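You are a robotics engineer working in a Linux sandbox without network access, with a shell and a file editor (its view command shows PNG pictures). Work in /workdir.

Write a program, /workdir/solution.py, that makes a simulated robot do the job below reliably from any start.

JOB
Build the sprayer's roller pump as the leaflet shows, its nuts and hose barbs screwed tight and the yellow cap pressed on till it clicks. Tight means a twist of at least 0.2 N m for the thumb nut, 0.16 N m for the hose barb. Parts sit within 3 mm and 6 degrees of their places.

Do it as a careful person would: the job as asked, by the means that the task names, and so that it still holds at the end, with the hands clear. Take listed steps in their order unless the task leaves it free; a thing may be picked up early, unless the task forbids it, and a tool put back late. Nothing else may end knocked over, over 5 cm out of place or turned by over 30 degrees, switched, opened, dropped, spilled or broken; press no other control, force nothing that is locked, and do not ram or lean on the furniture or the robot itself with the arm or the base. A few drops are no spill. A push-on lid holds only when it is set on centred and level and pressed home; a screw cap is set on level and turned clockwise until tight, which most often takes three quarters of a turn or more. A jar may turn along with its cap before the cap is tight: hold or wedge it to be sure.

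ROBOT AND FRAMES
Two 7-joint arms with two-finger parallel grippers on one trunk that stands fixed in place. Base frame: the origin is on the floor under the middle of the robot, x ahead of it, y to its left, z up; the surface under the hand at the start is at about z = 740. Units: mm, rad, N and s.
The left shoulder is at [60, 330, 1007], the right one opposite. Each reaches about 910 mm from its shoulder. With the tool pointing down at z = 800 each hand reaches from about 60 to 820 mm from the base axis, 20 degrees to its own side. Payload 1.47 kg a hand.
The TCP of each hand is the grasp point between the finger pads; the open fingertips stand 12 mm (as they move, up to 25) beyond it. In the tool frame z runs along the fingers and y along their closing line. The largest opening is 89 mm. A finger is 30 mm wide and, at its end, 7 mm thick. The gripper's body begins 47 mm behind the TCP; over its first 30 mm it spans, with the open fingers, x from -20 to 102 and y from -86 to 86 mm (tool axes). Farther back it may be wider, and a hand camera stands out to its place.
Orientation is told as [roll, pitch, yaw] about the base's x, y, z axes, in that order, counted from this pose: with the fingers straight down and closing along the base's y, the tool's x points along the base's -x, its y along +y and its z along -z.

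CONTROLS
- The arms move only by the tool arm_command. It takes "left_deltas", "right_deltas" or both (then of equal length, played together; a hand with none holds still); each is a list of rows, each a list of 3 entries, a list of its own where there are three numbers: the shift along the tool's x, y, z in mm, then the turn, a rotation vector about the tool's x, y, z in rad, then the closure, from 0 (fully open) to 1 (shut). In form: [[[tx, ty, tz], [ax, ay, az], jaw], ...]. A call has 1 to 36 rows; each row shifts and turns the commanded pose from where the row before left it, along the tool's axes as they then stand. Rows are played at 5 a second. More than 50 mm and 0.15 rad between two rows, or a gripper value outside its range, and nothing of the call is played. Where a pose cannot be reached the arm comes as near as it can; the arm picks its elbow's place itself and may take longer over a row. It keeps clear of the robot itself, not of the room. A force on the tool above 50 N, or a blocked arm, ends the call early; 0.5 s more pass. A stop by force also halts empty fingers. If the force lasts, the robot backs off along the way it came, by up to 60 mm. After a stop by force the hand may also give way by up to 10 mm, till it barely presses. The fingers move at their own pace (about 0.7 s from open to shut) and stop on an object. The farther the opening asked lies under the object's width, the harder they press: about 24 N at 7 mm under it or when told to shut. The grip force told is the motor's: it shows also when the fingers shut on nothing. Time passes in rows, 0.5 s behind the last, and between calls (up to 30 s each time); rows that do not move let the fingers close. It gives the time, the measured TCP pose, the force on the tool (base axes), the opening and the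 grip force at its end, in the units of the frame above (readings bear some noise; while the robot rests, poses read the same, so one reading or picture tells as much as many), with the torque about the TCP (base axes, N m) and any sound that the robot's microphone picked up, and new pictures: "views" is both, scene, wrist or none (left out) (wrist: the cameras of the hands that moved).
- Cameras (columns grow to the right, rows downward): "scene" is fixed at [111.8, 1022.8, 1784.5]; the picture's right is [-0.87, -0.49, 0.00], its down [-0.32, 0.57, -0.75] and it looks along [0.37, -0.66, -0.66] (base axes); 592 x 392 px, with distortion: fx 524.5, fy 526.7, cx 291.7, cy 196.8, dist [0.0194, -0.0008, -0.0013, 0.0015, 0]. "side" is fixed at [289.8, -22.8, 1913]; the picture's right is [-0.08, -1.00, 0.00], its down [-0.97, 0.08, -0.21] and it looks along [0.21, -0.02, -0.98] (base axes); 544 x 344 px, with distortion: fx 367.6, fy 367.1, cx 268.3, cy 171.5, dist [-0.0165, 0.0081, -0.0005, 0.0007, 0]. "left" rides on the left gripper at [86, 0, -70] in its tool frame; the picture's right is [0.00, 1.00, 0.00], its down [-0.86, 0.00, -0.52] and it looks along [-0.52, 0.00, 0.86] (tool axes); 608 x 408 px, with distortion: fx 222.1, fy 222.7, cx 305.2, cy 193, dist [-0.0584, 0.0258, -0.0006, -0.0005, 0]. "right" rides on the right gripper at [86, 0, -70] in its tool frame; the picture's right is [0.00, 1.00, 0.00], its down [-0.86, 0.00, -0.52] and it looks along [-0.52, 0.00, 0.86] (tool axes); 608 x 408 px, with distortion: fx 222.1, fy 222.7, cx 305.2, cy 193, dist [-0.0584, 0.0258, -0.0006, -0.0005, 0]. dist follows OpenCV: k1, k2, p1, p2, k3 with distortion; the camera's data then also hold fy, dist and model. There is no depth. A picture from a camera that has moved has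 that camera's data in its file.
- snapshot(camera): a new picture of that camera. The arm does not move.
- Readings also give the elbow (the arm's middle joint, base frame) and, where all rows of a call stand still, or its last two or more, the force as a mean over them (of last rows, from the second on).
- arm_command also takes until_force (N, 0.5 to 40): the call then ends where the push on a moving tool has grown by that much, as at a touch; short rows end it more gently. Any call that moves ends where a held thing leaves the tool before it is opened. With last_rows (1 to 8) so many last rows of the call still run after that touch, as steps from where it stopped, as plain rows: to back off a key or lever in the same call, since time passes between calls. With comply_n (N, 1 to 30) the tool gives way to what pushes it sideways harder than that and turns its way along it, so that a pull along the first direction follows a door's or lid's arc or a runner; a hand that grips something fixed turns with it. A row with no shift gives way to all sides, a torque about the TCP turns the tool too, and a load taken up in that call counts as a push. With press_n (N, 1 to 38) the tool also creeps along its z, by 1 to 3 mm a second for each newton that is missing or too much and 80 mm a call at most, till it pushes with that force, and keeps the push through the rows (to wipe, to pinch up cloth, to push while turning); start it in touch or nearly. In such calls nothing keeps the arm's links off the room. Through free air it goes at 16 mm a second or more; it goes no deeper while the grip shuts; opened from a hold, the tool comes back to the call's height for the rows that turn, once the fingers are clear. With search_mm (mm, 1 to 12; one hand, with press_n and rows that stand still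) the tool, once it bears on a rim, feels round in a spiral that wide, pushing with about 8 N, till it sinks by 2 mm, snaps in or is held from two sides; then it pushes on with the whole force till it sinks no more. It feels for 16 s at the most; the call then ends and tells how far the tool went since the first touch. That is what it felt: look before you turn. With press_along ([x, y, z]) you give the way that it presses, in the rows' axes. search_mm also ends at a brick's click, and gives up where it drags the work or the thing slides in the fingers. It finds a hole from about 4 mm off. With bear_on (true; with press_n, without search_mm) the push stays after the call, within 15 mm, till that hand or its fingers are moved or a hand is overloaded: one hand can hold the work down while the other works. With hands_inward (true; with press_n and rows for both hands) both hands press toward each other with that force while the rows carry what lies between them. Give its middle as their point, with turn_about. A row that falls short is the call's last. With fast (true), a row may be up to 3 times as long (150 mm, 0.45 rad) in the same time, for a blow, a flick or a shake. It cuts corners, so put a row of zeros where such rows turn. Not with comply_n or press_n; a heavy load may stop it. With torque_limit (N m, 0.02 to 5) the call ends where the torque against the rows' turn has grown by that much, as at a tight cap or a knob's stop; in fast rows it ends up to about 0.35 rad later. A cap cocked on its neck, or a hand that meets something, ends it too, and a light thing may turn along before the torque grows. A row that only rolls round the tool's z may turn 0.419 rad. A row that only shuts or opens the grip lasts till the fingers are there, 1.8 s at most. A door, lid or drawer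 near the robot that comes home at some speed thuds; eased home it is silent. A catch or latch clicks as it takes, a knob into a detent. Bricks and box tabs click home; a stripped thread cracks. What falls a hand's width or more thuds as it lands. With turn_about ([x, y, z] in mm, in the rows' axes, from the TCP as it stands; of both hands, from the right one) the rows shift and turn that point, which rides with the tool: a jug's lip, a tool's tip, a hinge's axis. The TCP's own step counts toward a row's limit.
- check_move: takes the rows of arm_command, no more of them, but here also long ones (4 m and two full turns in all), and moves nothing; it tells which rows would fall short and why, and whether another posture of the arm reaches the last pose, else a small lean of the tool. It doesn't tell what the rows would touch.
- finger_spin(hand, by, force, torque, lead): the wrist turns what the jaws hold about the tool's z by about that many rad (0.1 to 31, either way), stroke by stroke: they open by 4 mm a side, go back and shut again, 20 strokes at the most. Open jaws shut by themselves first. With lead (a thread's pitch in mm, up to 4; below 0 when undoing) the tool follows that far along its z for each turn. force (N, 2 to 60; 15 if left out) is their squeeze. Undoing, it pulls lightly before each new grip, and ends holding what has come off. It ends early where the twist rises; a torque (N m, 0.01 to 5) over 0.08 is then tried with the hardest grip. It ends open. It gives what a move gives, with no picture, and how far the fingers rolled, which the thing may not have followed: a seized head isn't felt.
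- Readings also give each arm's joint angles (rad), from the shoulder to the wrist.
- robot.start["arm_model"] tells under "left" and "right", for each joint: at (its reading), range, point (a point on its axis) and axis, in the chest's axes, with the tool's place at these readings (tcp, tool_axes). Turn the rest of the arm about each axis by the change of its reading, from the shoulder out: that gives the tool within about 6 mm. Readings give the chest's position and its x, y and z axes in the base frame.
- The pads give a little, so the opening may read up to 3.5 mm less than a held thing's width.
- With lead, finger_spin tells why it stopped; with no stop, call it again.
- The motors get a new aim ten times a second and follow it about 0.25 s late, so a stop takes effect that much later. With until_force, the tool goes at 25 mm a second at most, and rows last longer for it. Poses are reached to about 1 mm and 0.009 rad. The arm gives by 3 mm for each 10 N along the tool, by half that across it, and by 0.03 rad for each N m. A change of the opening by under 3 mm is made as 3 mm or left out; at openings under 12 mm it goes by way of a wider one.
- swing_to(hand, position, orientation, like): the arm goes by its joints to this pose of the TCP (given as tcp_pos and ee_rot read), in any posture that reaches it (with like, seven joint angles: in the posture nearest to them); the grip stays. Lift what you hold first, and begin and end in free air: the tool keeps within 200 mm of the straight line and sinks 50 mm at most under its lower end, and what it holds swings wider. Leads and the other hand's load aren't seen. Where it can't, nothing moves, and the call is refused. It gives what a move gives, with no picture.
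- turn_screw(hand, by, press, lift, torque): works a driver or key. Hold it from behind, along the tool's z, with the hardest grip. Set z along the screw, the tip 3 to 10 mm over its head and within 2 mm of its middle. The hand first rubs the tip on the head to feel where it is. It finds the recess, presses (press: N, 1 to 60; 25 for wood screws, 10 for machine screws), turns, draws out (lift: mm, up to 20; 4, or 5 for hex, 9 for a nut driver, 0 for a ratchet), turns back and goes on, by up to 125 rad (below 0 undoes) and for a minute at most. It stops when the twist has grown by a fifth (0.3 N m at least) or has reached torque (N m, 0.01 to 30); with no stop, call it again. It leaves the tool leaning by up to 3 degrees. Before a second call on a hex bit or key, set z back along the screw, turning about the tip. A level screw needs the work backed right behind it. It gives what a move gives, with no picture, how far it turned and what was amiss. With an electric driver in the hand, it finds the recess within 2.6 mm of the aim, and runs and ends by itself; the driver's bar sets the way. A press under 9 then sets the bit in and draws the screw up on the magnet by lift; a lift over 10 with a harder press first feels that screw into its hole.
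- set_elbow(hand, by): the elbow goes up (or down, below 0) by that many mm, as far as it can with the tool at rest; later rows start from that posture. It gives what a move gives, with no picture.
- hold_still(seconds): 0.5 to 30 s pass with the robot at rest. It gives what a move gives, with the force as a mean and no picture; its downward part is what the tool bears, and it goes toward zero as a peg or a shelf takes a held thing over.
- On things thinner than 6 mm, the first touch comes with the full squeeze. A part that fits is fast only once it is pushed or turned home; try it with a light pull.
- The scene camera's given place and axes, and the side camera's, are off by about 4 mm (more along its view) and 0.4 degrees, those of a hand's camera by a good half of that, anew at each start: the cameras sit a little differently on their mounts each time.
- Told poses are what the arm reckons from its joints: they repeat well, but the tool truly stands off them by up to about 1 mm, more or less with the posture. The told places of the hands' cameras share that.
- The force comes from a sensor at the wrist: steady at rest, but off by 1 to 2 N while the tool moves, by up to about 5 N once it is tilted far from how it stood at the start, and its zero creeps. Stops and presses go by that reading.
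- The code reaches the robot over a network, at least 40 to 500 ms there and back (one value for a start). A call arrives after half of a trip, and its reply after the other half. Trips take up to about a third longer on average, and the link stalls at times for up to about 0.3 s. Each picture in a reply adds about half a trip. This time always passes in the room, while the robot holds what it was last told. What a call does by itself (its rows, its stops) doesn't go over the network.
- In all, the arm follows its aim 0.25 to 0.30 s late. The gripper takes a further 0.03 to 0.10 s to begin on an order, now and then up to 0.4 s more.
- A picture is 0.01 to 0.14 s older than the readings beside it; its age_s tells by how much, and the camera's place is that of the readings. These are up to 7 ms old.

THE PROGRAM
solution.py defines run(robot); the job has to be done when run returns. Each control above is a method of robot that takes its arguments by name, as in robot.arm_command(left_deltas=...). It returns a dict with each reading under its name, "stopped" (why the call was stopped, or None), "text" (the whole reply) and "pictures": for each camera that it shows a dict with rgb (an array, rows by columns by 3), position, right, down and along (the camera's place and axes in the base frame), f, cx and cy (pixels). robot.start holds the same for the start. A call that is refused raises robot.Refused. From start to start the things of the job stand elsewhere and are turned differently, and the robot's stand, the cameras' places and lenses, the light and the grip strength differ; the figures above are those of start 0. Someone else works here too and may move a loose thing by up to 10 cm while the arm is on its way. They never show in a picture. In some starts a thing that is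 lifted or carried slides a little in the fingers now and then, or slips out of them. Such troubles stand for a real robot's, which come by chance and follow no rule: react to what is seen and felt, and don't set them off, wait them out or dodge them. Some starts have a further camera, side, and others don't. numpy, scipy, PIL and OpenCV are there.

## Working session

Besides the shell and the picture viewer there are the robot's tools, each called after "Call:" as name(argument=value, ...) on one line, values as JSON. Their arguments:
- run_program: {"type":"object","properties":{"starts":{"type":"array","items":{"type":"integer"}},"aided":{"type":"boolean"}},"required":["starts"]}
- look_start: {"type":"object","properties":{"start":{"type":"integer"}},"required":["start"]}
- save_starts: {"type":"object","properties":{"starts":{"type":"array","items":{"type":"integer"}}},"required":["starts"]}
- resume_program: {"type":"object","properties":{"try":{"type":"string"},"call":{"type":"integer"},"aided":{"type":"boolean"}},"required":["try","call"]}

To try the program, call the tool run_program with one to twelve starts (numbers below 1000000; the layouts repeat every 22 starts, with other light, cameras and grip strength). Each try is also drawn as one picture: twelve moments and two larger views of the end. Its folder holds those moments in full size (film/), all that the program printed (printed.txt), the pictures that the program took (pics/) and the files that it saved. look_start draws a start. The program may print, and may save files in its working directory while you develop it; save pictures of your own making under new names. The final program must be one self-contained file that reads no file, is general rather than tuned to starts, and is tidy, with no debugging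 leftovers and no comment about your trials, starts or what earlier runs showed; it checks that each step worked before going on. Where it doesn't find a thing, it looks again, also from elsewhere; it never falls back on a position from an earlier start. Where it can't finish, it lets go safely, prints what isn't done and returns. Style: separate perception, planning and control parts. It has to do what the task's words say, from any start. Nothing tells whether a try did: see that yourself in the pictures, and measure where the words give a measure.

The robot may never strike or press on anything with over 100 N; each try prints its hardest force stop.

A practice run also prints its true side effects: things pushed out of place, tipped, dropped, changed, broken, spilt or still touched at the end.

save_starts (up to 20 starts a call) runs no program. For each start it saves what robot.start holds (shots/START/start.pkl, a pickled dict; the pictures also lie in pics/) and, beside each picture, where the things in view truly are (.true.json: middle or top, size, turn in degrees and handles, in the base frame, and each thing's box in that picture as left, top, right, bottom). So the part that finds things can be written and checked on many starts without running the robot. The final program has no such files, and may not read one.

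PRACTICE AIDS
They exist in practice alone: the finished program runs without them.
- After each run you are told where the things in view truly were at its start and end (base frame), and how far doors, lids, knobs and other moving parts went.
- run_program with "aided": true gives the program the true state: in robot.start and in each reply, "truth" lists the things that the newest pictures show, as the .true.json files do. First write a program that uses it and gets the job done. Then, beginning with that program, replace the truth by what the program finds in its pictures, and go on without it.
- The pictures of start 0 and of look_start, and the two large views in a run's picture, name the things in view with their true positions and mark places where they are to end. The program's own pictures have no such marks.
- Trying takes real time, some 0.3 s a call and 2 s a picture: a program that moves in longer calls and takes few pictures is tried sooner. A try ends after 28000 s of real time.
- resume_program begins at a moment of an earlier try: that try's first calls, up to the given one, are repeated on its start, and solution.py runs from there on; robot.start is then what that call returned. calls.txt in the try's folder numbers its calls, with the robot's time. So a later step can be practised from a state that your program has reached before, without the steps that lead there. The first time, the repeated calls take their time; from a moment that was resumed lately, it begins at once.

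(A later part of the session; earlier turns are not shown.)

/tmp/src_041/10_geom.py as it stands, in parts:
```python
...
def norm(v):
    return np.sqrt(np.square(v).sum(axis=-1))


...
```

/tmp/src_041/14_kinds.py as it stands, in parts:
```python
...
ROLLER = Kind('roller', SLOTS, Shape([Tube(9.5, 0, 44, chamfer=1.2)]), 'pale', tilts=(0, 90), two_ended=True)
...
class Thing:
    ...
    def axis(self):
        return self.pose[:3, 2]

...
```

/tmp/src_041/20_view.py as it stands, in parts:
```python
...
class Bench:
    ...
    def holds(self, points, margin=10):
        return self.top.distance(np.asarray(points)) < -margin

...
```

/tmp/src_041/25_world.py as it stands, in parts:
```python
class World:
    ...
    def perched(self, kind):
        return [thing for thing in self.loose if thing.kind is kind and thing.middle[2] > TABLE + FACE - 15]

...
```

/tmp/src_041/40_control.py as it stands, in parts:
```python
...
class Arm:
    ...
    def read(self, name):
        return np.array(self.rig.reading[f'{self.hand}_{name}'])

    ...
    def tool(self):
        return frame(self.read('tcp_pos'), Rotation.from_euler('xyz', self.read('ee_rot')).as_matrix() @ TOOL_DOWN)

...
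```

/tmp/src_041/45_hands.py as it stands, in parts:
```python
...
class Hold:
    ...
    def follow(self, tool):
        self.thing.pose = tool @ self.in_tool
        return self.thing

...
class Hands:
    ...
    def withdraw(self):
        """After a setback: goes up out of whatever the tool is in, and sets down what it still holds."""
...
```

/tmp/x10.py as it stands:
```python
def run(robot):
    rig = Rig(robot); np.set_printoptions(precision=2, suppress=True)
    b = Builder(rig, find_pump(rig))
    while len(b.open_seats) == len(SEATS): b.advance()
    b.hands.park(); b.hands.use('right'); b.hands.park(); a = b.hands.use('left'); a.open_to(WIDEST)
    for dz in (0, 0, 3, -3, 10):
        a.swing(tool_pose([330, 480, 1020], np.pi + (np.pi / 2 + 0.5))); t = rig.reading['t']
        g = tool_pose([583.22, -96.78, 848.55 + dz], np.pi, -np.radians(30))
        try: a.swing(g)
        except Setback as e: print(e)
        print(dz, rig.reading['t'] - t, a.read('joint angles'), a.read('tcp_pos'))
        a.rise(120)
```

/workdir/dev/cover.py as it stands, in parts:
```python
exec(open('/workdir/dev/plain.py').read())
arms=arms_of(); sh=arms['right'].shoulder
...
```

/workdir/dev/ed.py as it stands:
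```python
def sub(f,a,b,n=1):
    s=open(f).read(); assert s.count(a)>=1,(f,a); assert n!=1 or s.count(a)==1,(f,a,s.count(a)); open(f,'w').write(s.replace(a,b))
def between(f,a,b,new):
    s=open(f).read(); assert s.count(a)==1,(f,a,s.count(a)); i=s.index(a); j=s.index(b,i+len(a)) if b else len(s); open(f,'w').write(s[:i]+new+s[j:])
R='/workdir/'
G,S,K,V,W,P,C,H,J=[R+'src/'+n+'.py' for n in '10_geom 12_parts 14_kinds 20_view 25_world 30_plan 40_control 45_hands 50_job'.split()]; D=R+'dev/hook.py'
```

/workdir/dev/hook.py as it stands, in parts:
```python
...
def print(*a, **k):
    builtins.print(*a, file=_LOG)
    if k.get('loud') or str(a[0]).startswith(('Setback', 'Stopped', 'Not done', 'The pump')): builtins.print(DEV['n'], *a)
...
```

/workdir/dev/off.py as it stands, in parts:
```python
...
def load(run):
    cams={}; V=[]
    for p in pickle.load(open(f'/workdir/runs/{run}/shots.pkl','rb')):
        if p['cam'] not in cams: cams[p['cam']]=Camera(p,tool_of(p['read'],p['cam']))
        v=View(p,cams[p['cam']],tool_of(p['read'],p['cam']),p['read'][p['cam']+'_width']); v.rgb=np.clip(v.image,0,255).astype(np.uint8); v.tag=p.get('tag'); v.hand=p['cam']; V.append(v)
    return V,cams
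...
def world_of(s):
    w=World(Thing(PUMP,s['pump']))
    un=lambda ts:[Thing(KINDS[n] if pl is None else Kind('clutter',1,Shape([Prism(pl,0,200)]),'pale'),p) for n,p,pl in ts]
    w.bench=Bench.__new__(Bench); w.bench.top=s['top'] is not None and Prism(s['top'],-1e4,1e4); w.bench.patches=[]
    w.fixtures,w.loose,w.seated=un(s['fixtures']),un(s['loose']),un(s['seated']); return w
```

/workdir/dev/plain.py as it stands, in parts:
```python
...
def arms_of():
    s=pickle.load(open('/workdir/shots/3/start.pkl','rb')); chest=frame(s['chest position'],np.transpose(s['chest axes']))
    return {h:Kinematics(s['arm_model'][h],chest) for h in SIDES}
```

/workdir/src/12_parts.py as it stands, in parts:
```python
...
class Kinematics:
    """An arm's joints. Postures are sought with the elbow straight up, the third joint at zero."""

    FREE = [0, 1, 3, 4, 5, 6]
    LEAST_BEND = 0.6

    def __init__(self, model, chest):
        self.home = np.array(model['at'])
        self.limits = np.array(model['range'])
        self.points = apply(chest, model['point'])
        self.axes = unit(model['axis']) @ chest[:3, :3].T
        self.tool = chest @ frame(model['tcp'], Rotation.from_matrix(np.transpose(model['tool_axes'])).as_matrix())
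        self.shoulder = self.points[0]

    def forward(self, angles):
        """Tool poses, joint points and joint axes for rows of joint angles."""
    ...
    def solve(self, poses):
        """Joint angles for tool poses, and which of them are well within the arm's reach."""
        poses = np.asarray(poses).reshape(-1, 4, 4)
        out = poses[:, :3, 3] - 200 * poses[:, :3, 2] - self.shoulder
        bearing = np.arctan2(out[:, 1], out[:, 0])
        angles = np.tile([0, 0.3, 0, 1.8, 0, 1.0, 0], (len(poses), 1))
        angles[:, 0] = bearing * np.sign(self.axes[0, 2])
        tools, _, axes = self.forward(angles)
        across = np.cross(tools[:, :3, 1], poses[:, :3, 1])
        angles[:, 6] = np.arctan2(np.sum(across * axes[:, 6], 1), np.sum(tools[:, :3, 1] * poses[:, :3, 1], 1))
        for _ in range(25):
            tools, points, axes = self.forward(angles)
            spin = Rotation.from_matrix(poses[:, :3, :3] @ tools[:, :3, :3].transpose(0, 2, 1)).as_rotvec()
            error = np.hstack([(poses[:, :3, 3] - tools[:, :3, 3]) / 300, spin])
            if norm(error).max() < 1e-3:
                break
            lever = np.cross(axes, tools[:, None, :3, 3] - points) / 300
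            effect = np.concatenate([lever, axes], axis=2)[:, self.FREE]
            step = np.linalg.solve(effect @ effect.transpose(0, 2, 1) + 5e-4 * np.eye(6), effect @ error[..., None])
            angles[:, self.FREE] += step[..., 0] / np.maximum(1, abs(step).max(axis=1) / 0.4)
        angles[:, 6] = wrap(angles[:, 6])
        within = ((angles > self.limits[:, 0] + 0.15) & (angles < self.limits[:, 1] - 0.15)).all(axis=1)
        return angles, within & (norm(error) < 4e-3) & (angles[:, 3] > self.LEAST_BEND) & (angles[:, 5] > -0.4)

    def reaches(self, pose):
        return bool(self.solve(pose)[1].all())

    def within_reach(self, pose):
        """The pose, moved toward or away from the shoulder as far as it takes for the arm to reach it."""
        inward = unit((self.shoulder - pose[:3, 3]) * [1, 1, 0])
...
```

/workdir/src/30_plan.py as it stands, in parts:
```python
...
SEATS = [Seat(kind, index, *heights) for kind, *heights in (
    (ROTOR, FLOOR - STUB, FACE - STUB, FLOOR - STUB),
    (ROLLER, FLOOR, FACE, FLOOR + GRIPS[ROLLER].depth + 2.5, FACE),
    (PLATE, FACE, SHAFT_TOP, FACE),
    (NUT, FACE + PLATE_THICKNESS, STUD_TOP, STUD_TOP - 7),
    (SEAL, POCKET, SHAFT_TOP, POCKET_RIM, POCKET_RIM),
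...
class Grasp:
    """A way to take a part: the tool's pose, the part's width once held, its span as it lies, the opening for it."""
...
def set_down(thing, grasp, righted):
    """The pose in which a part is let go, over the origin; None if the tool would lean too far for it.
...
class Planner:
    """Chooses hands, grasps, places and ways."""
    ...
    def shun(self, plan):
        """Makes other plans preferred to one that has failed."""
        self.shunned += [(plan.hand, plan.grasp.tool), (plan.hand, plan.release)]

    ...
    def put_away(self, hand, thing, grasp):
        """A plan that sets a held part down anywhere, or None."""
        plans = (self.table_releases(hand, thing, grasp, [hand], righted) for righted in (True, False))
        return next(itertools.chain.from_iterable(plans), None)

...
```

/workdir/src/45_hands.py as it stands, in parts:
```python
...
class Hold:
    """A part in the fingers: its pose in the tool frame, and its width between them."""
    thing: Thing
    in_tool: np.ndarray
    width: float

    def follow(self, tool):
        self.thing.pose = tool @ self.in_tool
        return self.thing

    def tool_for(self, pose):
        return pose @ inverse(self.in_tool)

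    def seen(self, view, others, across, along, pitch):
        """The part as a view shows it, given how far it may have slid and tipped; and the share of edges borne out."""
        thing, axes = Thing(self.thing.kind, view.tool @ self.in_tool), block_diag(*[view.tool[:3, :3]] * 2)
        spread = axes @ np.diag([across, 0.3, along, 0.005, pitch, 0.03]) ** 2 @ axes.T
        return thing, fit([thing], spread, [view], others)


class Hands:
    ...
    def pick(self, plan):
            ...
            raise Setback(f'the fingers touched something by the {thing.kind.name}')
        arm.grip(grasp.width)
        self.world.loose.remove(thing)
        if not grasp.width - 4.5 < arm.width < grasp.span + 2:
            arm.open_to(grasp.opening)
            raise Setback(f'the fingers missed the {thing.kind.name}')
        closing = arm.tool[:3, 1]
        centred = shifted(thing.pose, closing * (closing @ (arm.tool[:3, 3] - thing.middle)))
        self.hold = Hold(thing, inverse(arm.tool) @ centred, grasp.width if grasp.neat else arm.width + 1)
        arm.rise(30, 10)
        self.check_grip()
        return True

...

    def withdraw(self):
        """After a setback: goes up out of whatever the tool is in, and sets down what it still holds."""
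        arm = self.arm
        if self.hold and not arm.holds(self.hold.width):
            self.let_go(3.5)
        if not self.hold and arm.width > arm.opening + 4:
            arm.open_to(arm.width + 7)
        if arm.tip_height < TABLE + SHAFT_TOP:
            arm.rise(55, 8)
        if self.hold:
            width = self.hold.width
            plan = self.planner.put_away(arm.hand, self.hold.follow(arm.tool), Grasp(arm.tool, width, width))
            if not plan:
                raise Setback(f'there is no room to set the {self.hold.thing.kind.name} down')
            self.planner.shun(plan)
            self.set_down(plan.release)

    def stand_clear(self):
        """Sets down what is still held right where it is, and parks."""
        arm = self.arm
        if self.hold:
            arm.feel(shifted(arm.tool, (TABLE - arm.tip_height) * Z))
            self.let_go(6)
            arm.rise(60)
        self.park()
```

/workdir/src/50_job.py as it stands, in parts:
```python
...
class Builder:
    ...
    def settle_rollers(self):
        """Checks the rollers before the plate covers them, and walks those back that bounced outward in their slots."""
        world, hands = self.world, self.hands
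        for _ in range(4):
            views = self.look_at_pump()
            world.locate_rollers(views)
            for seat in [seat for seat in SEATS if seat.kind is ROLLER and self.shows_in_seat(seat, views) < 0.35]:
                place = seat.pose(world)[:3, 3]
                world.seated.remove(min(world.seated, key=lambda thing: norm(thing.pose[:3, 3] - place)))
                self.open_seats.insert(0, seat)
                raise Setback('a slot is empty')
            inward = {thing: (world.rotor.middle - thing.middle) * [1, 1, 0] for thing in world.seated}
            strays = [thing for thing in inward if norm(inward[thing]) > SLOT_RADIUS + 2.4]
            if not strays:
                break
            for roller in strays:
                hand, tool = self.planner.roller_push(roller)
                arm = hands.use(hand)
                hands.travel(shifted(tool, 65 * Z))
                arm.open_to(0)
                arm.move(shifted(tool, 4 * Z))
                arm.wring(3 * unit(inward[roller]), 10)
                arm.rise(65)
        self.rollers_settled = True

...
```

```bash
cd /workdir; sed -n '/== state 295/,$p' runs/043_start308/log.txt | cut -c1-330 | head -90; cat dev/plain.py
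```

```text
== state 295 next roller 11
   # plan left roller(524.3,-281.3,749.3 tilt 90) lean -25 face -173 open 33/19 cost 7.2 -> [ 405.69 -247.96  778.67]
296 l arm_c 4  t493 [621.6 -21.9 919.1] F [ 0.2 -0.1 -0.4] w 0.0 g 23.2 tw -0.02  
297 l swing   t496 [ 480.1 -278.2  923.9] F [ 0.6  0.6 -0.3] w 0.0 g 22.7 tw 0.00  
298 l arm_c 5  t497 [ 485.8 -286.1  830.5] F [ 0.4  0.1 -0.5] w 0.0 g 22.6 tw 0.01  
299 l arm_c 1  t498 [ 485.9 -286.1  830.4] F [ 0.2  0.3 -0.1] w 32.8 g 0.0 tw 0.00  
   # A 300 roller(524.8,-281.0,749.5 tilt 90) 0.80 moved [0.5  0.15 0.07] err [ 0.02 -0.03  0.52] tilt 90 yaw -82.0
301 l arm_c 3  t500 [ 486.6 -285.9  795.8] F [0.3 0.2 0.1] w 32.8 g 0.2 tw 0.01  
302 l arm_c 7 {'until_force': 4.0} t502 [ 486.2 -286.2  770.6] F [0.1 0.1 0.1] w 32.8 g 0.0 tw -0.00  
303 l arm_c 1  t503 [ 486.2 -286.3  770.7] F [0.2 0.  0.1] w 18.4 g 28.2 tw 0.01  
304 l arm_c 5  t505 [ 486.6 -285.9  800.7] F [ 0.5 -0.1 -0.6] w 18.4 g 27.4 tw 0.00  
305 l arm_c 3  t506 [ 486.5 -285.6  835.4] F [ 0.4  0.2 -0.6] w 18.4 g 27.9 tw 0.00  
306 REFUSED swing_to was refused: it found no way there; nothing moved {'hand': 'left', 'position': [405.69319853353204, -247.95962173359, 844.1091360909146], 'orientation': [-8.881784197001252e-16, 1.125873696153045, -2.7505533490410414], 'like': [1.3527176253446263, 1.05583583303376, 0.0, 1.079146596226816, -1.1051188233243117
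307 l swing   t509 [ 441.9 -258.6  821.6] F [ 0.3  0.1 -0.3] w 18.4 g 27.8 tw -0.01  
308 REFUSED swing_to was refused: it found no way there; nothing moved {'hand': 'left', 'position': [405.69319853353204, -247.95962173359, 844.1091360909146], 'orientation': [-8.881784197001252e-16, 1.125873696153045, -2.7505533490410414], 'like': [1.3527176253446263, 1.05583583303376, 0.0, 1.079146596226816, -1.1051188233243117
309 l swing   t511 [ 423.9 -249.9  829.1] F [ 0.2  0.4 -0.2] w 18.4 g 27.6 tw -0.02  
310 REFUSED swing_to was refused: it found no way there; nothing moved {'hand': 'left', 'position': [405.69319853353204, -247.95962173359, 844.1091360909146], 'orientation': [-8.881784197001252e-16, 1.125873696153045, -2.7505533490410414], 'like': [1.3527176253446263, 1.05583583303376, 0.0, 1.079146596226816, -1.1051188233243117
Setback: swing_to was refused: it found no way there; nothing moved.
311 l arm_c 8  t514 [ 424.3 -250.2  884.1] F [ 0.4  0.3 -0.5] w 18.4 g 27.9 tw -0.02  
312 REFUSED swing_to was refused: it found no way there; nothing moved {'hand': 'left', 'position': [336.14203027826636, -214.5455623103257, 844.0297324340684], 'orientation': [0.004224490727642305, 1.1282891599138338, -2.667736699016894], 'like': [1.4504678874809247, 0.9407813430065359, 0.0, 1.2699197196282248, -1.0143633981993
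313 REFUSED swing_to was refused: it found no way there; nothing moved {'hand': 'left', 'position': [378.5204551524032, -234.2517704910603, 860.6408069619533], 'orientation': [-0.6254493496419748, 0.8703252782033557, 2.8534605492021496], 'like': [1.3772339437404624, 0.962390671503268, -0.0165, 1.1384598598141125, -0.957681699099
314 l swing   t515 [ 401.3 -242.7  871.6] F [ 0.3  0.  -0.1] w 18.4 g 28.8 tw -0.02  
315 REFUSED swing_to was refused: it found no way there; nothing moved {'hand': 'left', 'position': [378.5204551524032, -234.2517704910603, 860.6408069619533], 'orientation': [-0.6254493496419748, 0.8703252782033557, 2.8534605492021496], 'like': [1.3772339437404624, 0.962390671503268, -0.0165, 1.1384598598141125, -0.957681699099
Setback: swing_to was refused: it found no way there; nothing moved.
316 l arm_c 8  t518 [ 401.4 -242.7  926.9] F [ 0.2  0.6 -0.1] w 18.4 g 27.7 tw -0.01  
317 REFUSED swing_to was refused: it found no way there; nothing moved {'hand': 'left', 'position': [306.756493760043, -151.47271454006147, 844.0297324340684], 'orientation': [0.004224490727642749, 1.1282891599138334, -2.242675937210562], 'like': [1.4326822695543742, 1.0275872166675288, 0.0, 1.0895995593949583, -0.76247391629645
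318 REFUSED swing_to was refused: it found no way there; nothing moved {'hand': 'left', 'position': [355.80770726351454, -198.64557111029967, 877.7271927479707], 'orientation': [-0.5103515058286539, 0.9271882115615431, -3.057150539122886], 'like': [1.4013411347771871, 0.9682936083337644, -0.036, 1.0657997796974792, -0.8262369581
319 REFUSED swing_to was refused: it found no way there; nothing moved {'hand': 'left', 'position': [379.23780405879097, -221.22697746179324, 900.531584765788], 'orientation': [-0.6440400819544905, 0.8128520847547009, 2.919467638004903], 'like': [1.3856705673885936, 0.9386468041668823, -0.05399999999999999, 1.0538998898487395, -
Setback: swing_to was refused: it found no way there; nothing moved.
320 REFUSED swing_to was refused: it found no way there; nothing moved {'hand': 'left', 'position': [370.29442989098874, -212.644036141004, 844.0297324340684], 'orientation': [0.004224490727642527, 1.1282891599138334, -2.76627471280886], 'like': [1.3922195920638614, 0.8748014856401605, 0.0, 1.3924259557079792, -1.110960483950918
321 REFUSED swing_to was refused: it found no way there; nothing moved {'hand': 'left', 'position': [388.4992046067423, -228.8013909978448, 885.0344571366236], 'orientation': [-0.5347441015812615, 0.9653821091105343, 2.946679041038027], 'like': [1.3811097960319307, 0.8919007428200803, -0.036, 1.2172129778539897, -1.0004802419754
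322 l swing   t519 [ 395.7 -236.3  906.7] F [ 0.1  0.1 -0.3] w 18.4 g 27.8 tw -0.02  
323 REFUSED swing_to was refused: it found no way there; nothing moved {'hand': 'left', 'position': [388.4992046067423, -228.8013909978448, 885.0344571366236], 'orientation': [-0.5347441015812615, 0.9653821091105343, 2.946679041038027], 'like': [1.3811097960319307, 0.8919007428200803, -0.036, 1.2172129778539897, -1.0004802419754
Setback: swing_to was refused: it found no way there; nothing moved.
324 REFUSED swing_to was refused: it found no way there; nothing moved {'hand': 'left', 'position': [301.02096575330364, -249.30252873733045, 844.0297324340684], 'orientation': [0.004224490727642749, 1.1282891599138338, -2.6805828657478163], 'like': [1.5179367407179503, 1.068544565820383, 0.0, 1.0442027462897503, -0.986280948708
325 REFUSED swing_to was refused: it found no way there; nothing moved {'hand': 'left', 'position': [347.8136786181076, -245.94145599390416, 874.40541489772], 'orientation': [-0.4392522086186288, 1.0122227482596453, 3.089486875888078], 'like': [1.4604683703589751, 0.9837722829101915, -0.0505, 1.089101373144875, -0.94964047435444
326 REFUSED swing_to was refused: it found no way there; nothing moved {'hand': 'left', 'position': [371.42983103198026, -242.09115702687575, 890.3339646641393], 'orientation': [-0.5748896702668846, 0.9276358440855077, 2.911049865097895], 'like': [1.4317341851794876, 0.9413861414550957, -0.07575000000000001, 1.1115506865724374, 
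Setback: swing_to was refused: it found no way there; nothing moved.
327 l arm_c 36 {'until_force': 4.0} t523 [ 395.7 -236.1  881.7] F [0.4 0.3 0. ] w 18.4 g 27.9 tw -0.02 {'left hand out of reach, approached as far as the arm can': 'row 7 (row 7: the arm would meet the other arm; short by 4.0 mm and 0.0 rad)'} 
328 l arm_c 1  t524 [ 395.7 -236.2  881.8] F [0.4 0.3 0.2] w 30.7 g 0.2 tw -0.02 {'heard': 'thud'} 
329 l arm_c 13  t527 [ 395.6 -235.8 1057.8] F [ 0.5  0.3 -0.3] w 30.7 g 0.1 tw -0.02  
Stopped: the left arm did not get there: it fell short.
Not done: roller 8, end plate 1, thumb nut 1, thumb nut 2, thumb nut 3, thumb nut 4, seal 1, bearing 1, hose barb 1, hose barb 2, cap 1
exec(open('/workdir/dev/off.py').read())
import json
MOUNT=frame(CAMERA_IN_TOOL,Rotation.from_matrix(np.column_stack([[0,1,0],[-.857,0,-.515],[-.515,0,.857]])).as_matrix())
def pic(run,name):
    p=json.load(open(f'/workdir/runs/{run}/pics/{name}.json')); p['rgb']=cv2.imread(f'/workdir/runs/{run}/pics/{name}.png')[...,::-1].copy()
    R=Rotation.from_matrix(np.column_stack([p['right'],p['down'],p['along']])).as_matrix()
    return p,frame(p['position'],R)@inverse(MOUNT)
def names(run,a,b):
    return [n for n in sorted((f.split('/')[-1][:-4] for f in glob.glob(f'/workdir/runs/{run}/pics/*t.png')),key=lambda n:int(n.split('_')[0])) if a<=int(n.split('_')[0])<=b]
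def views_of(run,ns,cams,width=89):
    V=[]
    for n in ns:
        p,tool=pic(run,n); h=n.split('_')[1]
        if h not in cams: cams[h]=Camera(p,tool)
        v=View(p,cams[h],tool,width); v.rgb=np.clip(v.image,0,255).astype(np.uint8); v.hand=h; v.name=n; V.append(v)
    return V
def start_world(run):
    cams={}; V0=views_of(run,['000_left','000_right'],cams); pump=detect([PUMP],V0,[])[0][1]; w=World(pump)
    V=views_of(run,names(run,1,60)[:20],cams)
    w.calibrate(V[6:10]); w.calibrate(V[16:20])
    for v in V: v.remount()
    return w,V,cams
def arms_of():
    s=pickle.load(open('/workdir/shots/3/start.pkl','rb')); chest=frame(s['chest position'],np.transpose(s['chest axes']))
    return {h:Kinematics(s['arm_model'][h],chest) for h in SIDES}
```

```bash
cd /workdir; sed -n '296,312p' runs/043_start308/calls.txt | cut -c1-400; cat > /tmp/t1.py <<'E'
exec(open('/workdir/dev/plain.py').read())
import re,ast
A=arms_of(); s=pickle.load(open('runs/043_start308/state295.pkl','rb'))
q=np.array(s['start']['right_joint angles']); print(q)
T,P,_=A['right'].forward(q[None]); print(P[0],T[0][:3,3])
for l in open('runs/043_start308/log.txt'):
    if 'REFUSED' in l:
        a=ast.literal_eval(l[l.index('{'):]); T2,P2,_=A['left'].forward(np.array([a['like']])); print(np.array(a['like']),'elbow',P2[0,3],'wrist',P2[0,5],'tcp',T2[0,:3,3])
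print(A['left'].points, A['left'].axes, A['left'].limits)
E
python /tmp/t1.py; grep -l REFUSED runs/*/log.txt | wc -l; grep -c REFUSED runs/*/log.txt | grep -v ':0'; grep -h -o "would meet[a-z ]*" runs/*/log.txt | sort | uniq -c
```

```text
296 492.6 s arm_command
297 495.6 s swing_to
298 497.2 s arm_command
299 498.4 s arm_command
300 498.5 s snapshot
301 499.8 s arm_command
302 501.8 s arm_command
303 503.4 s arm_command
304 505.0 s arm_command
305 506.2 s arm_command
306 509.3 s swing_to
307 511.3 s swing_to
308 513.7 s arm_command
309 515.2 s swing_to
310 517.5 s arm_command
311 519.4 s swing_to
312 522.7 s arm_command
[-0.49 -0.58 -0.01  2.42 -0.01  1.31 -1.58]
[[  59.87 -330.02 1006.9 ]
 [  59.87 -330.02 1006.9 ]
 [ -82.55 -253.29 1251.21]
 [ -44.33 -274.58 1280.2 ]
 [ 262.92 -444.12 1266.53]
 [ 262.92 -444.12 1266.53]
 [ 329.4  -480.49 1169.45]] [ 329.3  -480.18 1019.65]
[ 1.35  1.06  0.    1.08 -1.11  1.47  2.15] elbow [ 120.85   55.77 1105.51] wrist [ 192.31 -267.32  987.79] tcp [ 405.94 -247.95  844.06]
[ 1.35  1.06  0.    1.08 -1.11  1.47  2.15] elbow [ 120.85   55.77 1105.51] wrist [ 192.31 -267.32  987.79] tcp [ 405.94 -247.95  844.06]
[ 1.35  1.06  0.    1.08 -1.11  1.47  2.15] elbow [ 120.85   55.77 1105.51] wrist [ 192.31 -267.32  987.79] tcp [ 405.94 -247.95  844.06]
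[ 1.45  0.94  0.    1.27 -1.01  1.56  2.29] elbow [  92.22   64.24 1137.1 ] wrist [ 130.63 -254.5   994.69] tcp [ 336.37 -214.41  843.91]
[ 1.38  0.96 -0.02  1.14 -0.96  1.49  1.69] elbow [ 112.95   64.77 1131.3 ] wrist [ 181.72 -262.83 1024.96] tcp [ 378.78 -234.25  860.58]
[ 1.38  0.96 -0.02  1.14 -0.96  1.49  1.69] elbow [ 112.95   64.77 1131.3 ] wrist [ 181.72 -262.83 1024.96] tcp [ 378.78 -234.25  860.58]
[ 1.43  1.03  0.    1.09 -0.76  1.88  2.43] elbow [  98.35   54.66 1113.41] wrist [ 144.06 -275.12 1001.59] tcp [ 306.97 -151.46  843.99]
[ 1.4   0.97 -0.04  1.07 -0.83  1.7   1.87] elbow [ 107.67   63.04 1129.72] wrist [ 174.36 -271.49 1046.06] tcp [ 356.05 -198.65  877.68]
[ 1.39  0.94 -0.05  1.05 -0.86  1.6   1.59] elbow [ 112.08   67.71 1137.74] wrist [ 189.05 -267.9  1068.48] tcp [ 379.48 -221.22  900.48]
[ 1.39  0.87  0.    1.39 -1.11  1.43  2.28] elbow [ 106.01   75.58 1154.47] wrist [ 161.39 -231.96  994.14] tcp [ 370.54 -212.66  843.96]
[ 1.38  0.89 -0.04  1.22 -1.    1.47  1.79] elbow [ 111.15   74.04 1150.05] wrist [ 184.36 -251.72 1041.08] tcp [ 388.75 -228.8   884.97]
[ 1.38  0.89 -0.04  1.22 -1.    1.47  1.79] elbow [ 111.15   74.04 1150.05] wrist [ 184.36 -251.72 1041.08] tcp [ 388.75 -228.8   884.97]
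[ 1.52  1.07  0.    1.04 -0.99  1.65  2.23] elbow [  74.98   48.29 1101.94] wrist [  92.47 -284.69  991.6 ] tcp [ 301.29 -249.07  843.96]
[ 1.46  0.98 -0.05  1.09 -0.95  1.56  1.88] elbow [  92.77   58.94 1125.54] wrist [ 143.22 -274.92 1028.86] tcp [ 348.06 -245.95  874.35]
[ 1.43  0.94 -0.08  1.11 -0.93  1.52  1.71] elbow [ 101.12   65.44 1137.06] wrist [ 168.42 -267.42 1047.49] tcp [ 371.68 -242.09  890.28]
[[  60.13  329.98 1006.9 ]
 [  60.13  329.98 1006.9 ]
 [   0.15  379.1  1289.4 ]
 [  46.34  358.18 1302.9 ]
 [ 361.28  206.36 1269.5 ]
 [ 361.28  206.36 1269.5 ]
 [ 429.07  172.43 1172.4 ]] [[ 0.    0.   -1.  ]
 [ 0.63  0.77  0.  ]
 [ 0.2  -0.17 -0.96]
 [ 0.43  0.9  -0.07]
 [-0.85  0.43  0.31]
 [ 0.45  0.89  0.  ]
 [ 0.   -0.    1.  ]] [[-3.05  3.05]
 [-2.02  2.06]
 [-3.05  3.05]
 [-0.05  3.16]
 [-3.05  3.05]
 [-1.66  3.11]
 [-3.05  3.05]]
26
runs/016_start20/log.txt:1
runs/018_start22/log.txt:1
runs/025_start23/log.txt:1
runs/026_start30/log.txt:1
runs/027_start31/log.txt:1
runs/028_start37/log.txt:4
runs/028_start40/log.txt:1
runs/028_start41/log.txt:1
runs/028_start42/log.txt:1
runs/032_start109/log.txt:1
runs/032_start149/log.txt:1
runs/033_start148/log.txt:1
runs/033_start205/log.txt:1
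runs/033_start210/log.txt:1
runs/036_start163/log.txt:1
runs/040_start170/log.txt:1
runs/040_start172/log.txt:1
runs/040_start173/log.txt:2
runs/040_start205/log.txt:1
runs/040_start232/log.txt:1
runs/042_start320/log.txt:1
runs/042_start322/log.txt:2
runs/042_start323/log.txt:3
runs/043_start308/log.txt:15
runs/043_start326/log.txt:2
runs/043_start330/log.txt:1
      1 would meet the other arm
```

```bash
cd /workdir; cat > /tmp/t1.py <<'E'
exec(open('/workdir/dev/plain.py').read())
import re,ast
A=arms_of()
for f in sorted(glob.glob('runs/0[2-4]*/log.txt')):
    L=open(f).read().split('\n')
    for i,l in enumerate(L):
      if 'REFUSED' in l and '043_start308' not in f:
        a=ast.literal_eval(l[l.index('{'):]); h=a['hand']; o='left' if h=='right' else 'right'
        T2,P2,_=A[h].forward(np.array([a['like']]))
        print(f[5:17],l[:4],h[0],np.array(a['like']),'wrist',P2[0,5].round(),'tcp',T2[0,:3,3].round(),'d %.0f'%norm((P2[0,5]-A[o].shoulder)[:2]), l[l.index('refused')+9:][:30], '| next', L[i+1][:14])
# all postures in shots
D=[]
for f in glob.glob('runs/04[0-3]*/shot*.pkl'):
    p=pickle.load(open(f,'rb')); h=p['cam']; o='left' if h=='right' else 'right'; q=np.array(p['read'][h+'_joint angles']); T2,P2,_=A[h].forward(q[None])
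    D.append((norm((P2[0,5]-A[o].shoulder)[:2]),f,h,q,P2[0,5]))
D.sort(key=lambda d:d[0])
for d in D[:15]: print(*d)
E
python /tmp/t1.py
```

```text
025_start23/ 687  r [-0.17  0.93  0.    1.09  0.96  1.69 -2.16] wrist [ 660. -434. 1059.] tcp [ 675. -225.  908.] d 971 it found no way there; nothing | next Setback: swing
026_start30/ 22 R r [-0.51 -0.58  0.    2.42 -0.    1.31 -1.58] wrist [ 263. -443. 1267.] tcp [ 330. -480. 1020.] d 799 it found no way there; nothing | next Traceback (mos
027_start31/ 826  l [ 1.23  1.05  0.    1.09 -0.71  1.92  2.49] wrist [ 262. -247.  988.] tcp [383. -82. 830.] d 219 it found no way there; nothing | next 827 l swing   
028_start37/ 293  r [-0.18  0.86  0.    1.35  1.08  1.51 -2.26] wrist [ 627. -435. 1013.] tcp [ 671. -226.  868.] d 952 it found no way there; nothing | next 294 r swing   
028_start37/ 1209 l [-0.03  0.55  0.    1.5   0.62  1.2   1.27] wrist [ 597.  348. 1143.] tcp [670. 232. 924.] d 865 it found no way there; nothing | next 1210 REFUSED s
028_start37/ 1210 l [ 0.14  0.59 -0.12  1.52 -0.59  0.62  1.63] wrist [ 600.  298. 1112.] tcp [778. 347. 932.] d 828 it found no way there; nothing | next 1211 l swing  
028_start37/ 1228 l [-0.19  0.77  0.    1.46  1.11  1.45 -2.24] wrist [ 610.  437. 1032.] tcp [670. 233. 885.] d 944 it found no way there; nothing | next 1229 l swing  
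028_start40/ 1025 r [-0.17  1.01  0.    1.05  0.97  1.69 -2.2 ] wrist [ 666. -436. 1027.] tcp [ 675. -225.  878.] d 977 it found no way there; nothing | next 1026 r swing  
028_start41/ 774  r [ 0.24  0.95  0.    1.07 -0.95  1.72  2.17] wrist [ 653. -186. 1058.] tcp [ 674. -395.  907.] d 786 it found no way there; nothing | next 775 r swing   
028_start42/ 867  l [ 0.8   0.72  0.    1.56 -0.39  1.9   2.81] wrist [ 439.  -59. 1029.] tcp [397. 126. 854.] d 466 it found no way there; nothing | next 868 l swing   
032_start109 145  r [ 0.24  0.61  0.    1.76  0.7   1.68 -2.62] wrist [ 550. -210. 1022.] tcp [408. -76. 853.] d 729 it found no way there; nothing | next 146 r swing   
032_start149 214  r [-0.51 -0.58  0.    2.42  0.    1.31 -1.58] wrist [ 264. -443. 1267.] tcp [ 330. -480. 1020.] d 799 it found no way there; nothing | next 215 r swing   
033_start148 754  l [ 1.    0.91  0.    1.23 -0.57  1.95  2.61] wrist [ 381. -169. 1025.] tcp [425.  20. 854.] d 359 it found no way there; nothing | next 755 l swing   
033_start205 702  l [-0.18  0.83  0.    1.43  1.08  1.42 -2.27] wrist [ 615.  434. 1009.] tcp [670. 235. 852.] d 944 it found no way there; nothing | next 703 l swing   
033_start210 951  r [ 0.65  0.61  0.    1.66 -0.36  1.91  2.83] wrist [ 477.  -16. 1055.] tcp [ 400. -188.  878.] d 541 it found no way there; nothing | next 952 r swing   
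036_start163 552  l [ 1.21  0.93  0.    1.27 -0.81  1.75  2.42] wrist [ 268. -221. 1004.] tcp [414. -82. 843.] d 235 it found no way there; nothing | next 553 l swing   
040_start170 778  r [ 0.54  0.51  0.    1.78  1.03  1.49 -2.35] wrist [ 487.  -75. 1067.] tcp [371.  96. 911.] d 588 it found no way there; nothing | next 779 r swing   
040_start172 660  r [-0.18  1.01  0.    1.04  0.97  1.7  -2.19] wrist [ 666. -437. 1028.] tcp [ 675. -226.  881.] d 978 it found no way there; nothing | next 661 r swing   
040_start173 785  r [ 0.24  0.87  0.    1.19 -0.98  1.65  2.18] wrist [ 639. -187. 1062.] tcp [ 673. -394.  912.] d 776 it found no way there; nothing | next 786 r swing   
040_start173 926  r [ 0.14  0.72  0.    1.39  0.41  2.07 -2.75] wrist [ 621. -252. 1085.] tcp [ 445. -176.  911.] d 808 it found no way there; nothing | next 927 r swing   
040_start205 760  l [-0.19  0.82  0.    1.44  1.09  1.42 -2.27] wrist [ 614.  435. 1010.] tcp [670. 236. 856.] d 945 it found no way there; nothing | next 761 l swing   
040_start232 737  r [ 0.65  0.61  0.    1.66 -0.37  1.92  2.83] wrist [ 476.  -13. 1058.] tcp [ 401. -187.  882.] d 539 it found no way there; nothing | next 738 r swing   
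042_start320 475  l [-0.7   0.93  0.    1.13  0.8   1.93 -2.37] wrist [ 521.  721. 1049.] tcp [566. 516. 898.] d 1148 it found no way there; nothing | next 476 l swing   
042_start322 772  r [-0.11  0.95  0.    1.31  1.09  1.47 -2.28] wrist [ 639. -397.  979.] tcp [ 672. -188.  831.] d 929 it found no way there; nothing | next 773 r swing   
042_start322 1233 r [-0.11  1.03  0.    1.16  1.04  1.56 -2.26] wrist [ 658. -399.  978.] tcp [ 674. -188.  831.] d 943 it found no way there; nothing | next 1234 r swing  
042_start323 361  r [-0.17  0.88  0.    1.38  1.08  1.45 -2.28] wrist [ 624. -429.  996.] tcp [ 671. -226.  843.] d 945 it found no way there; nothing | next 362 r swing   
042_start323 453  l [-0.19  0.93  0.    1.29  1.04  1.52 -2.27] wrist [635. 442. 995.] tcp [672. 236. 844.] d 963 it found no way there; nothing | next 454 l swing   
042_start323 1226 r [-0.24  0.88  0.    1.34  1.05  1.51 -2.27] wrist [ 622. -467. 1006.] tcp [ 671. -262.  856.] d 975 it found no way there; nothing | next 1227 r swing  
043_start326 698  r [-0.17  1.02  0.    1.09  0.97  1.64 -2.23] wrist [ 662. -434. 1009.] tcp [ 674. -226.  856.] d 972 it found no way there; nothing | next 699 r swing   
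043_start326 775  l [-0.2   0.84  0.    1.26  1.02  1.6  -2.18] wrist [ 637.  446. 1058.] tcp [673. 236. 912.] d 967 it found no way there; nothing | next 776 l swing   
043_start330 806  r [ 0.86  0.72  0.    1.56 -0.56  1.84  2.68] wrist [ 415.   81. 1025.] tcp [ 427. -114.  856.] d 434 it found no way there; nothing | next 807 r swing   
262.34425432138084 runs/043_start328/shot1014.pkl right [ 1.16  0.68  0.02  1.55 -0.72  1.04 -1.15] [ 268.54  170.63 1053.21]
264.28837321615424 runs/040_start174/shot745.pkl right [ 1.16  0.67  0.02  1.57 -0.73  1.03 -1.15] [ 268.86  167.86 1052.58]
277.5462559418251 runs/040_start170/shot772.pkl right [ 1.2   0.4   0.03  1.99 -0.75  0.98 -0.96] [ 211.76   97.51 1060.2 ]
289.6878714350368 runs/040_start170/shot717.pkl right [ 1.11  0.64  0.02  1.6  -0.63  1.18 -0.93] [ 288.48  151.72 1060.88]
302.7354912413808 runs/042_start324/shot1258.pkl right [ 1.1   0.53  0.03  1.8  -0.74  1.   -1.05] [ 274.61  116.33 1056.72]
318.85225233669684 runs/043_start308/shot300.pkl left [ 1.05  1.1   0.06  0.83 -0.52  1.11 -1.73] [ 361.49 -226.63 1048.13]
321.173205647231 runs/040_start170/shot533.pkl left [ 1.06  0.98  0.03  0.93 -0.03  1.23  0.04] [ 359.6  -214.65 1083.09]
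322.87920787794 runs/042_start324/shot737.pkl left [ 1.05  0.98  0.02  0.94 -0.02  1.23  0.02] [ 360.95 -213.41 1084.52]
323.4853146320854 runs/040_start170/shot92.pkl left [ 1.07  0.57 -0.01  1.58  0.    0.99  0.02] [ 317.84 -134.86 1102.04]
323.66886585347885 runs/043_start338/shot172.pkl right [ 1.09  0.29  0.01  1.72 -0.41  1.26  1.95] [ 280.71   93.1  1198.13]
324.4216031128051 runs/040_start206/shot965.pkl right [ 1.07  0.29  0.02  1.72 -0.42  1.25  1.95] [ 280.88   92.24 1197.73]
325.4421858500738 runs/043_start328/shot123.pkl right [ 1.08  0.28  0.01  1.73 -0.42  1.25  1.95] [ 280.96   90.92 1197.9 ]
326.09120468557643 runs/043_start328/shot388.pkl right [ 1.08  0.28  0.    1.73 -0.41  1.25  1.95] [ 281.18   90.24 1197.  ]
326.17253576657146 runs/040_start206/shot351.pkl right [ 1.09  0.28 -0.01  1.73 -0.41  1.25  1.94] [ 281.26   90.2  1197.01]
331.9825139752797 runs/043_start326/shot405.pkl left [ 1.01  0.68  0.05  1.45 -0.04  1.01  0.02] [ 339.77 -151.51 1083.69]
```

```bash
cd /workdir; cp -r src /tmp/src_043; python - <<'E'
exec(open('/workdir/dev/ed.py').read())
sub(S,'''        within = ((angles > self.limits[:, 0] + 0.15) & (angles < self.limits[:, 1] - 0.15)).all(axis=1)
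        return angles, within & (norm(error) < 4e-3) & (angles[:, 3] > self.LEAST_BEND) & (angles[:, 5] > -0.4)
''','''        within = ((angles > self.limits[:, 0] + 0.15) & (angles < self.limits[:, 1] - 0.15)).all(axis=1)
        at_ease = (angles[:, 3] > self.LEAST_BEND) & (angles[:, 5] > -0.4)
        return angles, within & at_ease & (norm(error) < 4e-3) & self.clear_of_robot(points[:, 5])

    def clear_of_robot(self, wrists):
        """Which places of the wrist keep it away from the trunk and from the other arm's shoulder."""
        return np.all([norm(wrists[:, :2] - post) > self.WRIST_GAP for post in (0, self.shoulder[:2] * [1, -1])], 0)
''')
sub(S,'''    LEAST_BEND = 0.6
''','''    LEAST_BEND = 0.6
    WRIST_GAP = 225.0
''')
sub(H,'''    """A part in the fingers: its pose in the tool frame, and its width between them."""
    thing: Thing
    in_tool: np.ndarray
    width: float
''','''    """A part in the fingers: its pose in the tool frame, its width between them, and where the tool took it."""
    thing: Thing
    in_tool: np.ndarray
    width: float
    taken_at: np.ndarray
''')
sub(H,"grasp.width if grasp.neat else arm.width + 1)","grasp.width if grasp.neat else arm.width + 1, arm.tool)")
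sub(H,'''    def withdraw(self):
        """After a setback: goes up out of whatever the tool is in, and sets down what it still holds."""''','''    def withdraw(self, put_back):
        """After a setback: goes up out of whatever the tool is in; what it still holds is set down, or put back."""''')
between(H,'''            width = self.hold.width
            plan = self.planner.put_away''','''    def stand_clear''','''            grasp = Grasp(arm.tool, self.hold.width, self.hold.width)
            plan = None if put_back else self.planner.put_away(arm.hand, self.hold.follow(arm.tool), grasp)
            if plan:
                self.planner.shun(plan)
            self.set_down(plan.release if plan else self.hold.taken_at)

''')
sub(J,'''        for _ in range(4):
            try:
                self.hands.withdraw()''','''        for attempt in range(5):
            try:
                self.hands.withdraw(put_back=attempt > 2)''')
E
awk 'length>120' src/*.py; cat > /tmp/t2.py <<'E'
exec(open('/workdir/dev/plain.py').read())
A=arms_of(); s=pickle.load(open('runs/043_start308/state295.pkl','rb')); w=world_of(s); P=Planner(w,A)
seats=[SEATS[i] for i in s['seats'] if SEATS[i].kind is ROLLER]
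t0=time.time(); p=P.plan([t for t in w.loose if t.kind is ROLLER],seats,'left'); print(time.time()-t0,p.hand,p.grasp.tool[:3,3],p.grasp.tool[:3,2],p.release[:3,3],p.release[:3,2],p.cost)
q=A[p.hand].solve([p.grasp.tool,p.release])[0]; print(q, A[p.hand].forward(q)[1][:,5])
E
python /tmp/t2.py; cat dev/cover.py | head -50
```

```text
0.6412215232849121 right [ 518.88 -282.05  770.48] [-0.42 -0.05 -0.91] [ 437.86 -291.81  778.31] [-0.55  0.72 -0.41] 7.226882796280261
[[ 0.11  0.58  0.    1.8  -0.01  1.19 -0.02]
 [-0.27  0.75  0.    1.8   0.58  1.63 -2.8 ]] [[ 553.94 -276.36 1026.19]
 [ 535.81 -462.24  945.7 ]]
exec(open('/workdir/dev/plain.py').read())
arms=arms_of(); sh=arms['right'].shoulder
def cell(a):
    k,tilt,d,phi=a; k=KINDS[k]
    w=World(Thing(PUMP,frame([600,200,740]))); w.bench=Bench.__new__(Bench); w.bench.top=Prism([(250,-800),(1000,-800),(1000,800),(250,800)],-1e4,1e4)
    P=Planner(w,{'right':arms['right']}); t=Thing(k,np.eye(4)); t.rest_at(frame((0,0,0),turn(Z*np.radians(phi))@turn(Y*np.radians(tilt))))
    t.pose=shifted(t.pose,(sh+d*X-t.middle)*[1,1,0]); w.loose.append(t)
    for f,c in ((neat_grasps,'N'),(awkward_grasps,'a')):
        G=[g for g in f(t) if set_down(t,g,False) is not None or set_down(t,g,True) is not None]
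        if next(P.free_grasps('right',t,G),None): return c
    return '.'
if __name__=='__main__':
    from multiprocessing import Pool
    D=range(720,941,20)
    with Pool(2) as p:
        for k,tilt,phis in (('roller',0,[0]),('roller',90,range(0,91,15)),('thumb nut',0,[0]),('thumb nut',180,[0]),('thumb nut',66,range(0,181,30)),('thumb nut',90,range(0,181,30)),('cap',0,[0]),('cap',90,range(0,181,30)),('hose barb',0,[0]),('hose barb',97.4,range(0,181,30)),('seal',0,[0]),('bearing',0,[0]),('end plate',0,[0]),('rotor',25,range(0,181,30)),('rotor',90,range(0,181,30))):
            R=p.map(cell,[(k,tilt,d,phi) for phi in phis for d in D]); n=len(D)
            print(f'{k:10s}{tilt:4.0f}',' '.join(''.join(R[i*n:i*n+n]) for i in range(len(phis))),flush=True)
```

```bash
cd /workdir; cat > /tmp/t3.py <<'E'
exec(open('/workdir/dev/plain.py').read())
A=arms_of()
def one(f):
    s=pickle.load(open(f,'rb'))
    if s['top'] is None or s['stale'] or not s['seats']: return None
    w=world_of(s); P=Planner(w,A); P.shunned=s['shunned']
    k=SEATS[s['seats'][0]].kind; seats=[SEATS[i] for i in s['seats'] if SEATS[i].kind is k]
    th=w.perched(k) or [t for t in w.loose if t.kind is k]
    if not th or all(t.axis[2]>.99 for t in th): return None
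    out=[]
    for gap in (0,225):
        Kinematics.WRIST_GAP=gap
        p=P.plan(th,seats,s['hand']); out.append(p and (p.hand,tuple(p.release[:3,3].round()),round(p.cost,1)))
    return f,k.name,out
if __name__=='__main__':
    from multiprocessing import Pool
    with Pool(2) as p: R=[r for r in p.map(one,sorted(glob.glob('runs/04[23]*/state*.pkl'))) if r]
    print(len(R))
    for r in R:
        if r[2][0]!=r[2][1]: print(r[0],r[1],[o and (o[0],np.array(o[1]),float(o[2])) for o in r[2]])
E
time python /tmp/t3.py
```

```text
263
runs/043_start308/state295.pkl roller [('left', array([ 406., -248.,  779.]), 7.2), ('right', array([ 438., -292.,  778.]), 7.2)]
runs/043_start328/state428.pkl roller [('right', array([410., 125., 778.]), 6.3), ('left', array([435.,  92., 778.]), 6.4)]
runs/043_start328/state466.pkl roller [('right', array([409., 124., 778.]), 7.4), ('right', array([429., -79., 778.]), 7.5)]
real	2m46.594s
user	5m9.639s
sys	0m0.402s
```

```bash
cd /workdir; cat dev/x9.py dev/x10.py; cat /tmp/ends.py
```

```text
SABOTAGE = {}
def layout_of(w):
    best = []
    for s in range(22):
        try: d = pickle.load(open(f'/workdir/dev/worlds/{s}.pkl', 'rb'))
        except Exception: continue
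        best.append((sum(min(norm(t.pose[:3, 3] - p[:3, 3]) for n, p, _ in d['loose']) for t in w.loose), s))
    return min(best)[1]
_insert = Builder.insert
def insert(b, seat, spin):
    H, w = b.hands, b.world; kind = seat.kind
    if not SABOTAGE:
        SABOTAGE['rng'] = np.random.default_rng(int(w.pump.pose[0, 3] * 1000)); SABOTAGE['todo'] = list(MODES[int(w.pump.pose[1, 3] * 1000) % len(MODES)])
        print('mode', SABOTAGE['todo'], loud=True)
    rng = SABOTAGE['rng']
    if kind.name in SABOTAGE['todo'] and (kind.count == 1 or rng.uniform() < 0.6):
        SABOTAGE['todo'].remove(kind.name)
        off = 25 * rng.uniform(0, 1) * heading(rng.uniform(0, 6.28)); pose = seat.pose(w, max(seat.entry, FACE + 20) + rng.uniform(15, 35))
        if kind in (NUT, BARB): off = off + 0.4 * (w.pump.middle - pose[:3, 3]) * [1, 1, 0] + 25 * Z
        H.travel(H.hold.tool_for(shifted(turned(pose, Z * spin), off))); H.let_go(8); H.arm.play([STILL] * 3)
        raise Setback(f'DROPPED the {kind.name}')
    _insert(b, seat, spin)
Builder.insert = insert
MODES = [('roller', 'roller', 'thumb nut', 'seal', 'cap'), ('rotor', 'roller', 'thumb nut', 'bearing', 'hose barb'), ('roller', 'thumb nut', 'thumb nut', 'seal', 'bearing', 'cap')]
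SAB = dict(todo=['roller', 'roller', 'thumb nut', 'hose barb', 'cap'], rng=np.random.default_rng())
_insert = Builder.insert
def insert(b, seat, spin):
    H, w, rng = b.hands, b.world, SAB['rng']; kind = seat.kind; arm = H.arm
    if kind.name in SAB['todo'] and (kind.count < 3 or rng.uniform() < 0.6):
        for _ in range(400):
            a = rng.uniform(-0.7, 0.7); p = arm.kinematics.shoulder * [1, 1, 0] + rng.uniform(790, 830) * heading(a) + (TABLE + 45) * Z
            tool = tool_pose(p, a + rng.choice([-1, 1]) * rng.uniform(0.6, 1.1), 0.9); q = apply(tool, 30 * Z) * [1, 1, 0] + (TABLE + 10) * Z
            if w.bench.holds(q, 90) and min(o.distance(q) for o in w.things) > 100 and arm.kinematics.reaches([tool, shifted(tool, 60 * Z)]) and room_from_above(tool, 50, w.things, None) > 10:
                low = apply(tool @ H.hold.in_tool, kind.shape.corners)[:, 2].min(); tips = apply(tool, gripper_skin(30)[0])[:, 2].min()
                SAB['todo'].remove(kind.name); H.travel(shifted(tool, 50 * Z)); arm.move(shifted(tool, (TABLE + 6 - min(low, tips)) * Z)); H.let_go(12); arm.play([STILL] * 3)
                raise Setback(f'LAID the {kind.name}')
    _insert(b, seat, spin)
Builder.insert = insert
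_neat, _awk = neat_grasps, awkward_grasps
def far(t): return abs(t.axis[2]) < 0.5 and t.kind is not ROTOR and min(norm(t.middle[:2] - [60, y]) for y in (330, -330)) > 780
def neat_grasps(t): return [] if far(t) else _neat(t)
def awkward_grasps(t): return [g for g in _awk(t) if not far(t) or g.tool[2, 0] > 0.6]
import sys,glob,cv2,numpy as np,json
tiles=[]
for d in sorted(glob.glob(f'/workdir/runs/{sys.argv[1]}_start*')):
    last=sorted(glob.glob(d+'/film/*.png'))[-1]; im=cv2.imread(last)
    hsv=cv2.cvtColor(im,cv2.COLOR_BGR2HSV)
    pics=sorted(glob.glob(d+'/pics/*t.png'),key=lambda f:int(f.split('/')[-1].split('_')[0]))
    h=cv2.imread(pics[-1])[60:340,130:480]
    s=im.shape[1]/592
    c=cv2.resize(im[int(120*s):int(290*s),int(210*s):int(380*s)],(280,280),interpolation=cv2.INTER_CUBIC)
    t=np.hstack([c,h]); cv2.putText(t,d.split('start')[-1],(5,22),0,0.8,(0,255,255),2); tiles.append(t)
for k in range(0,len(tiles),6):
    T=tiles[k:k+6]
    if len(T)%2: T.append(np.zeros_like(T[0]))
    cv2.imwrite(f'/tmp/ends{k//6}.png',np.vstack([np.hstack(T[i:i+2]) for i in range(0,len(T),2)]))
print(im.shape)
```

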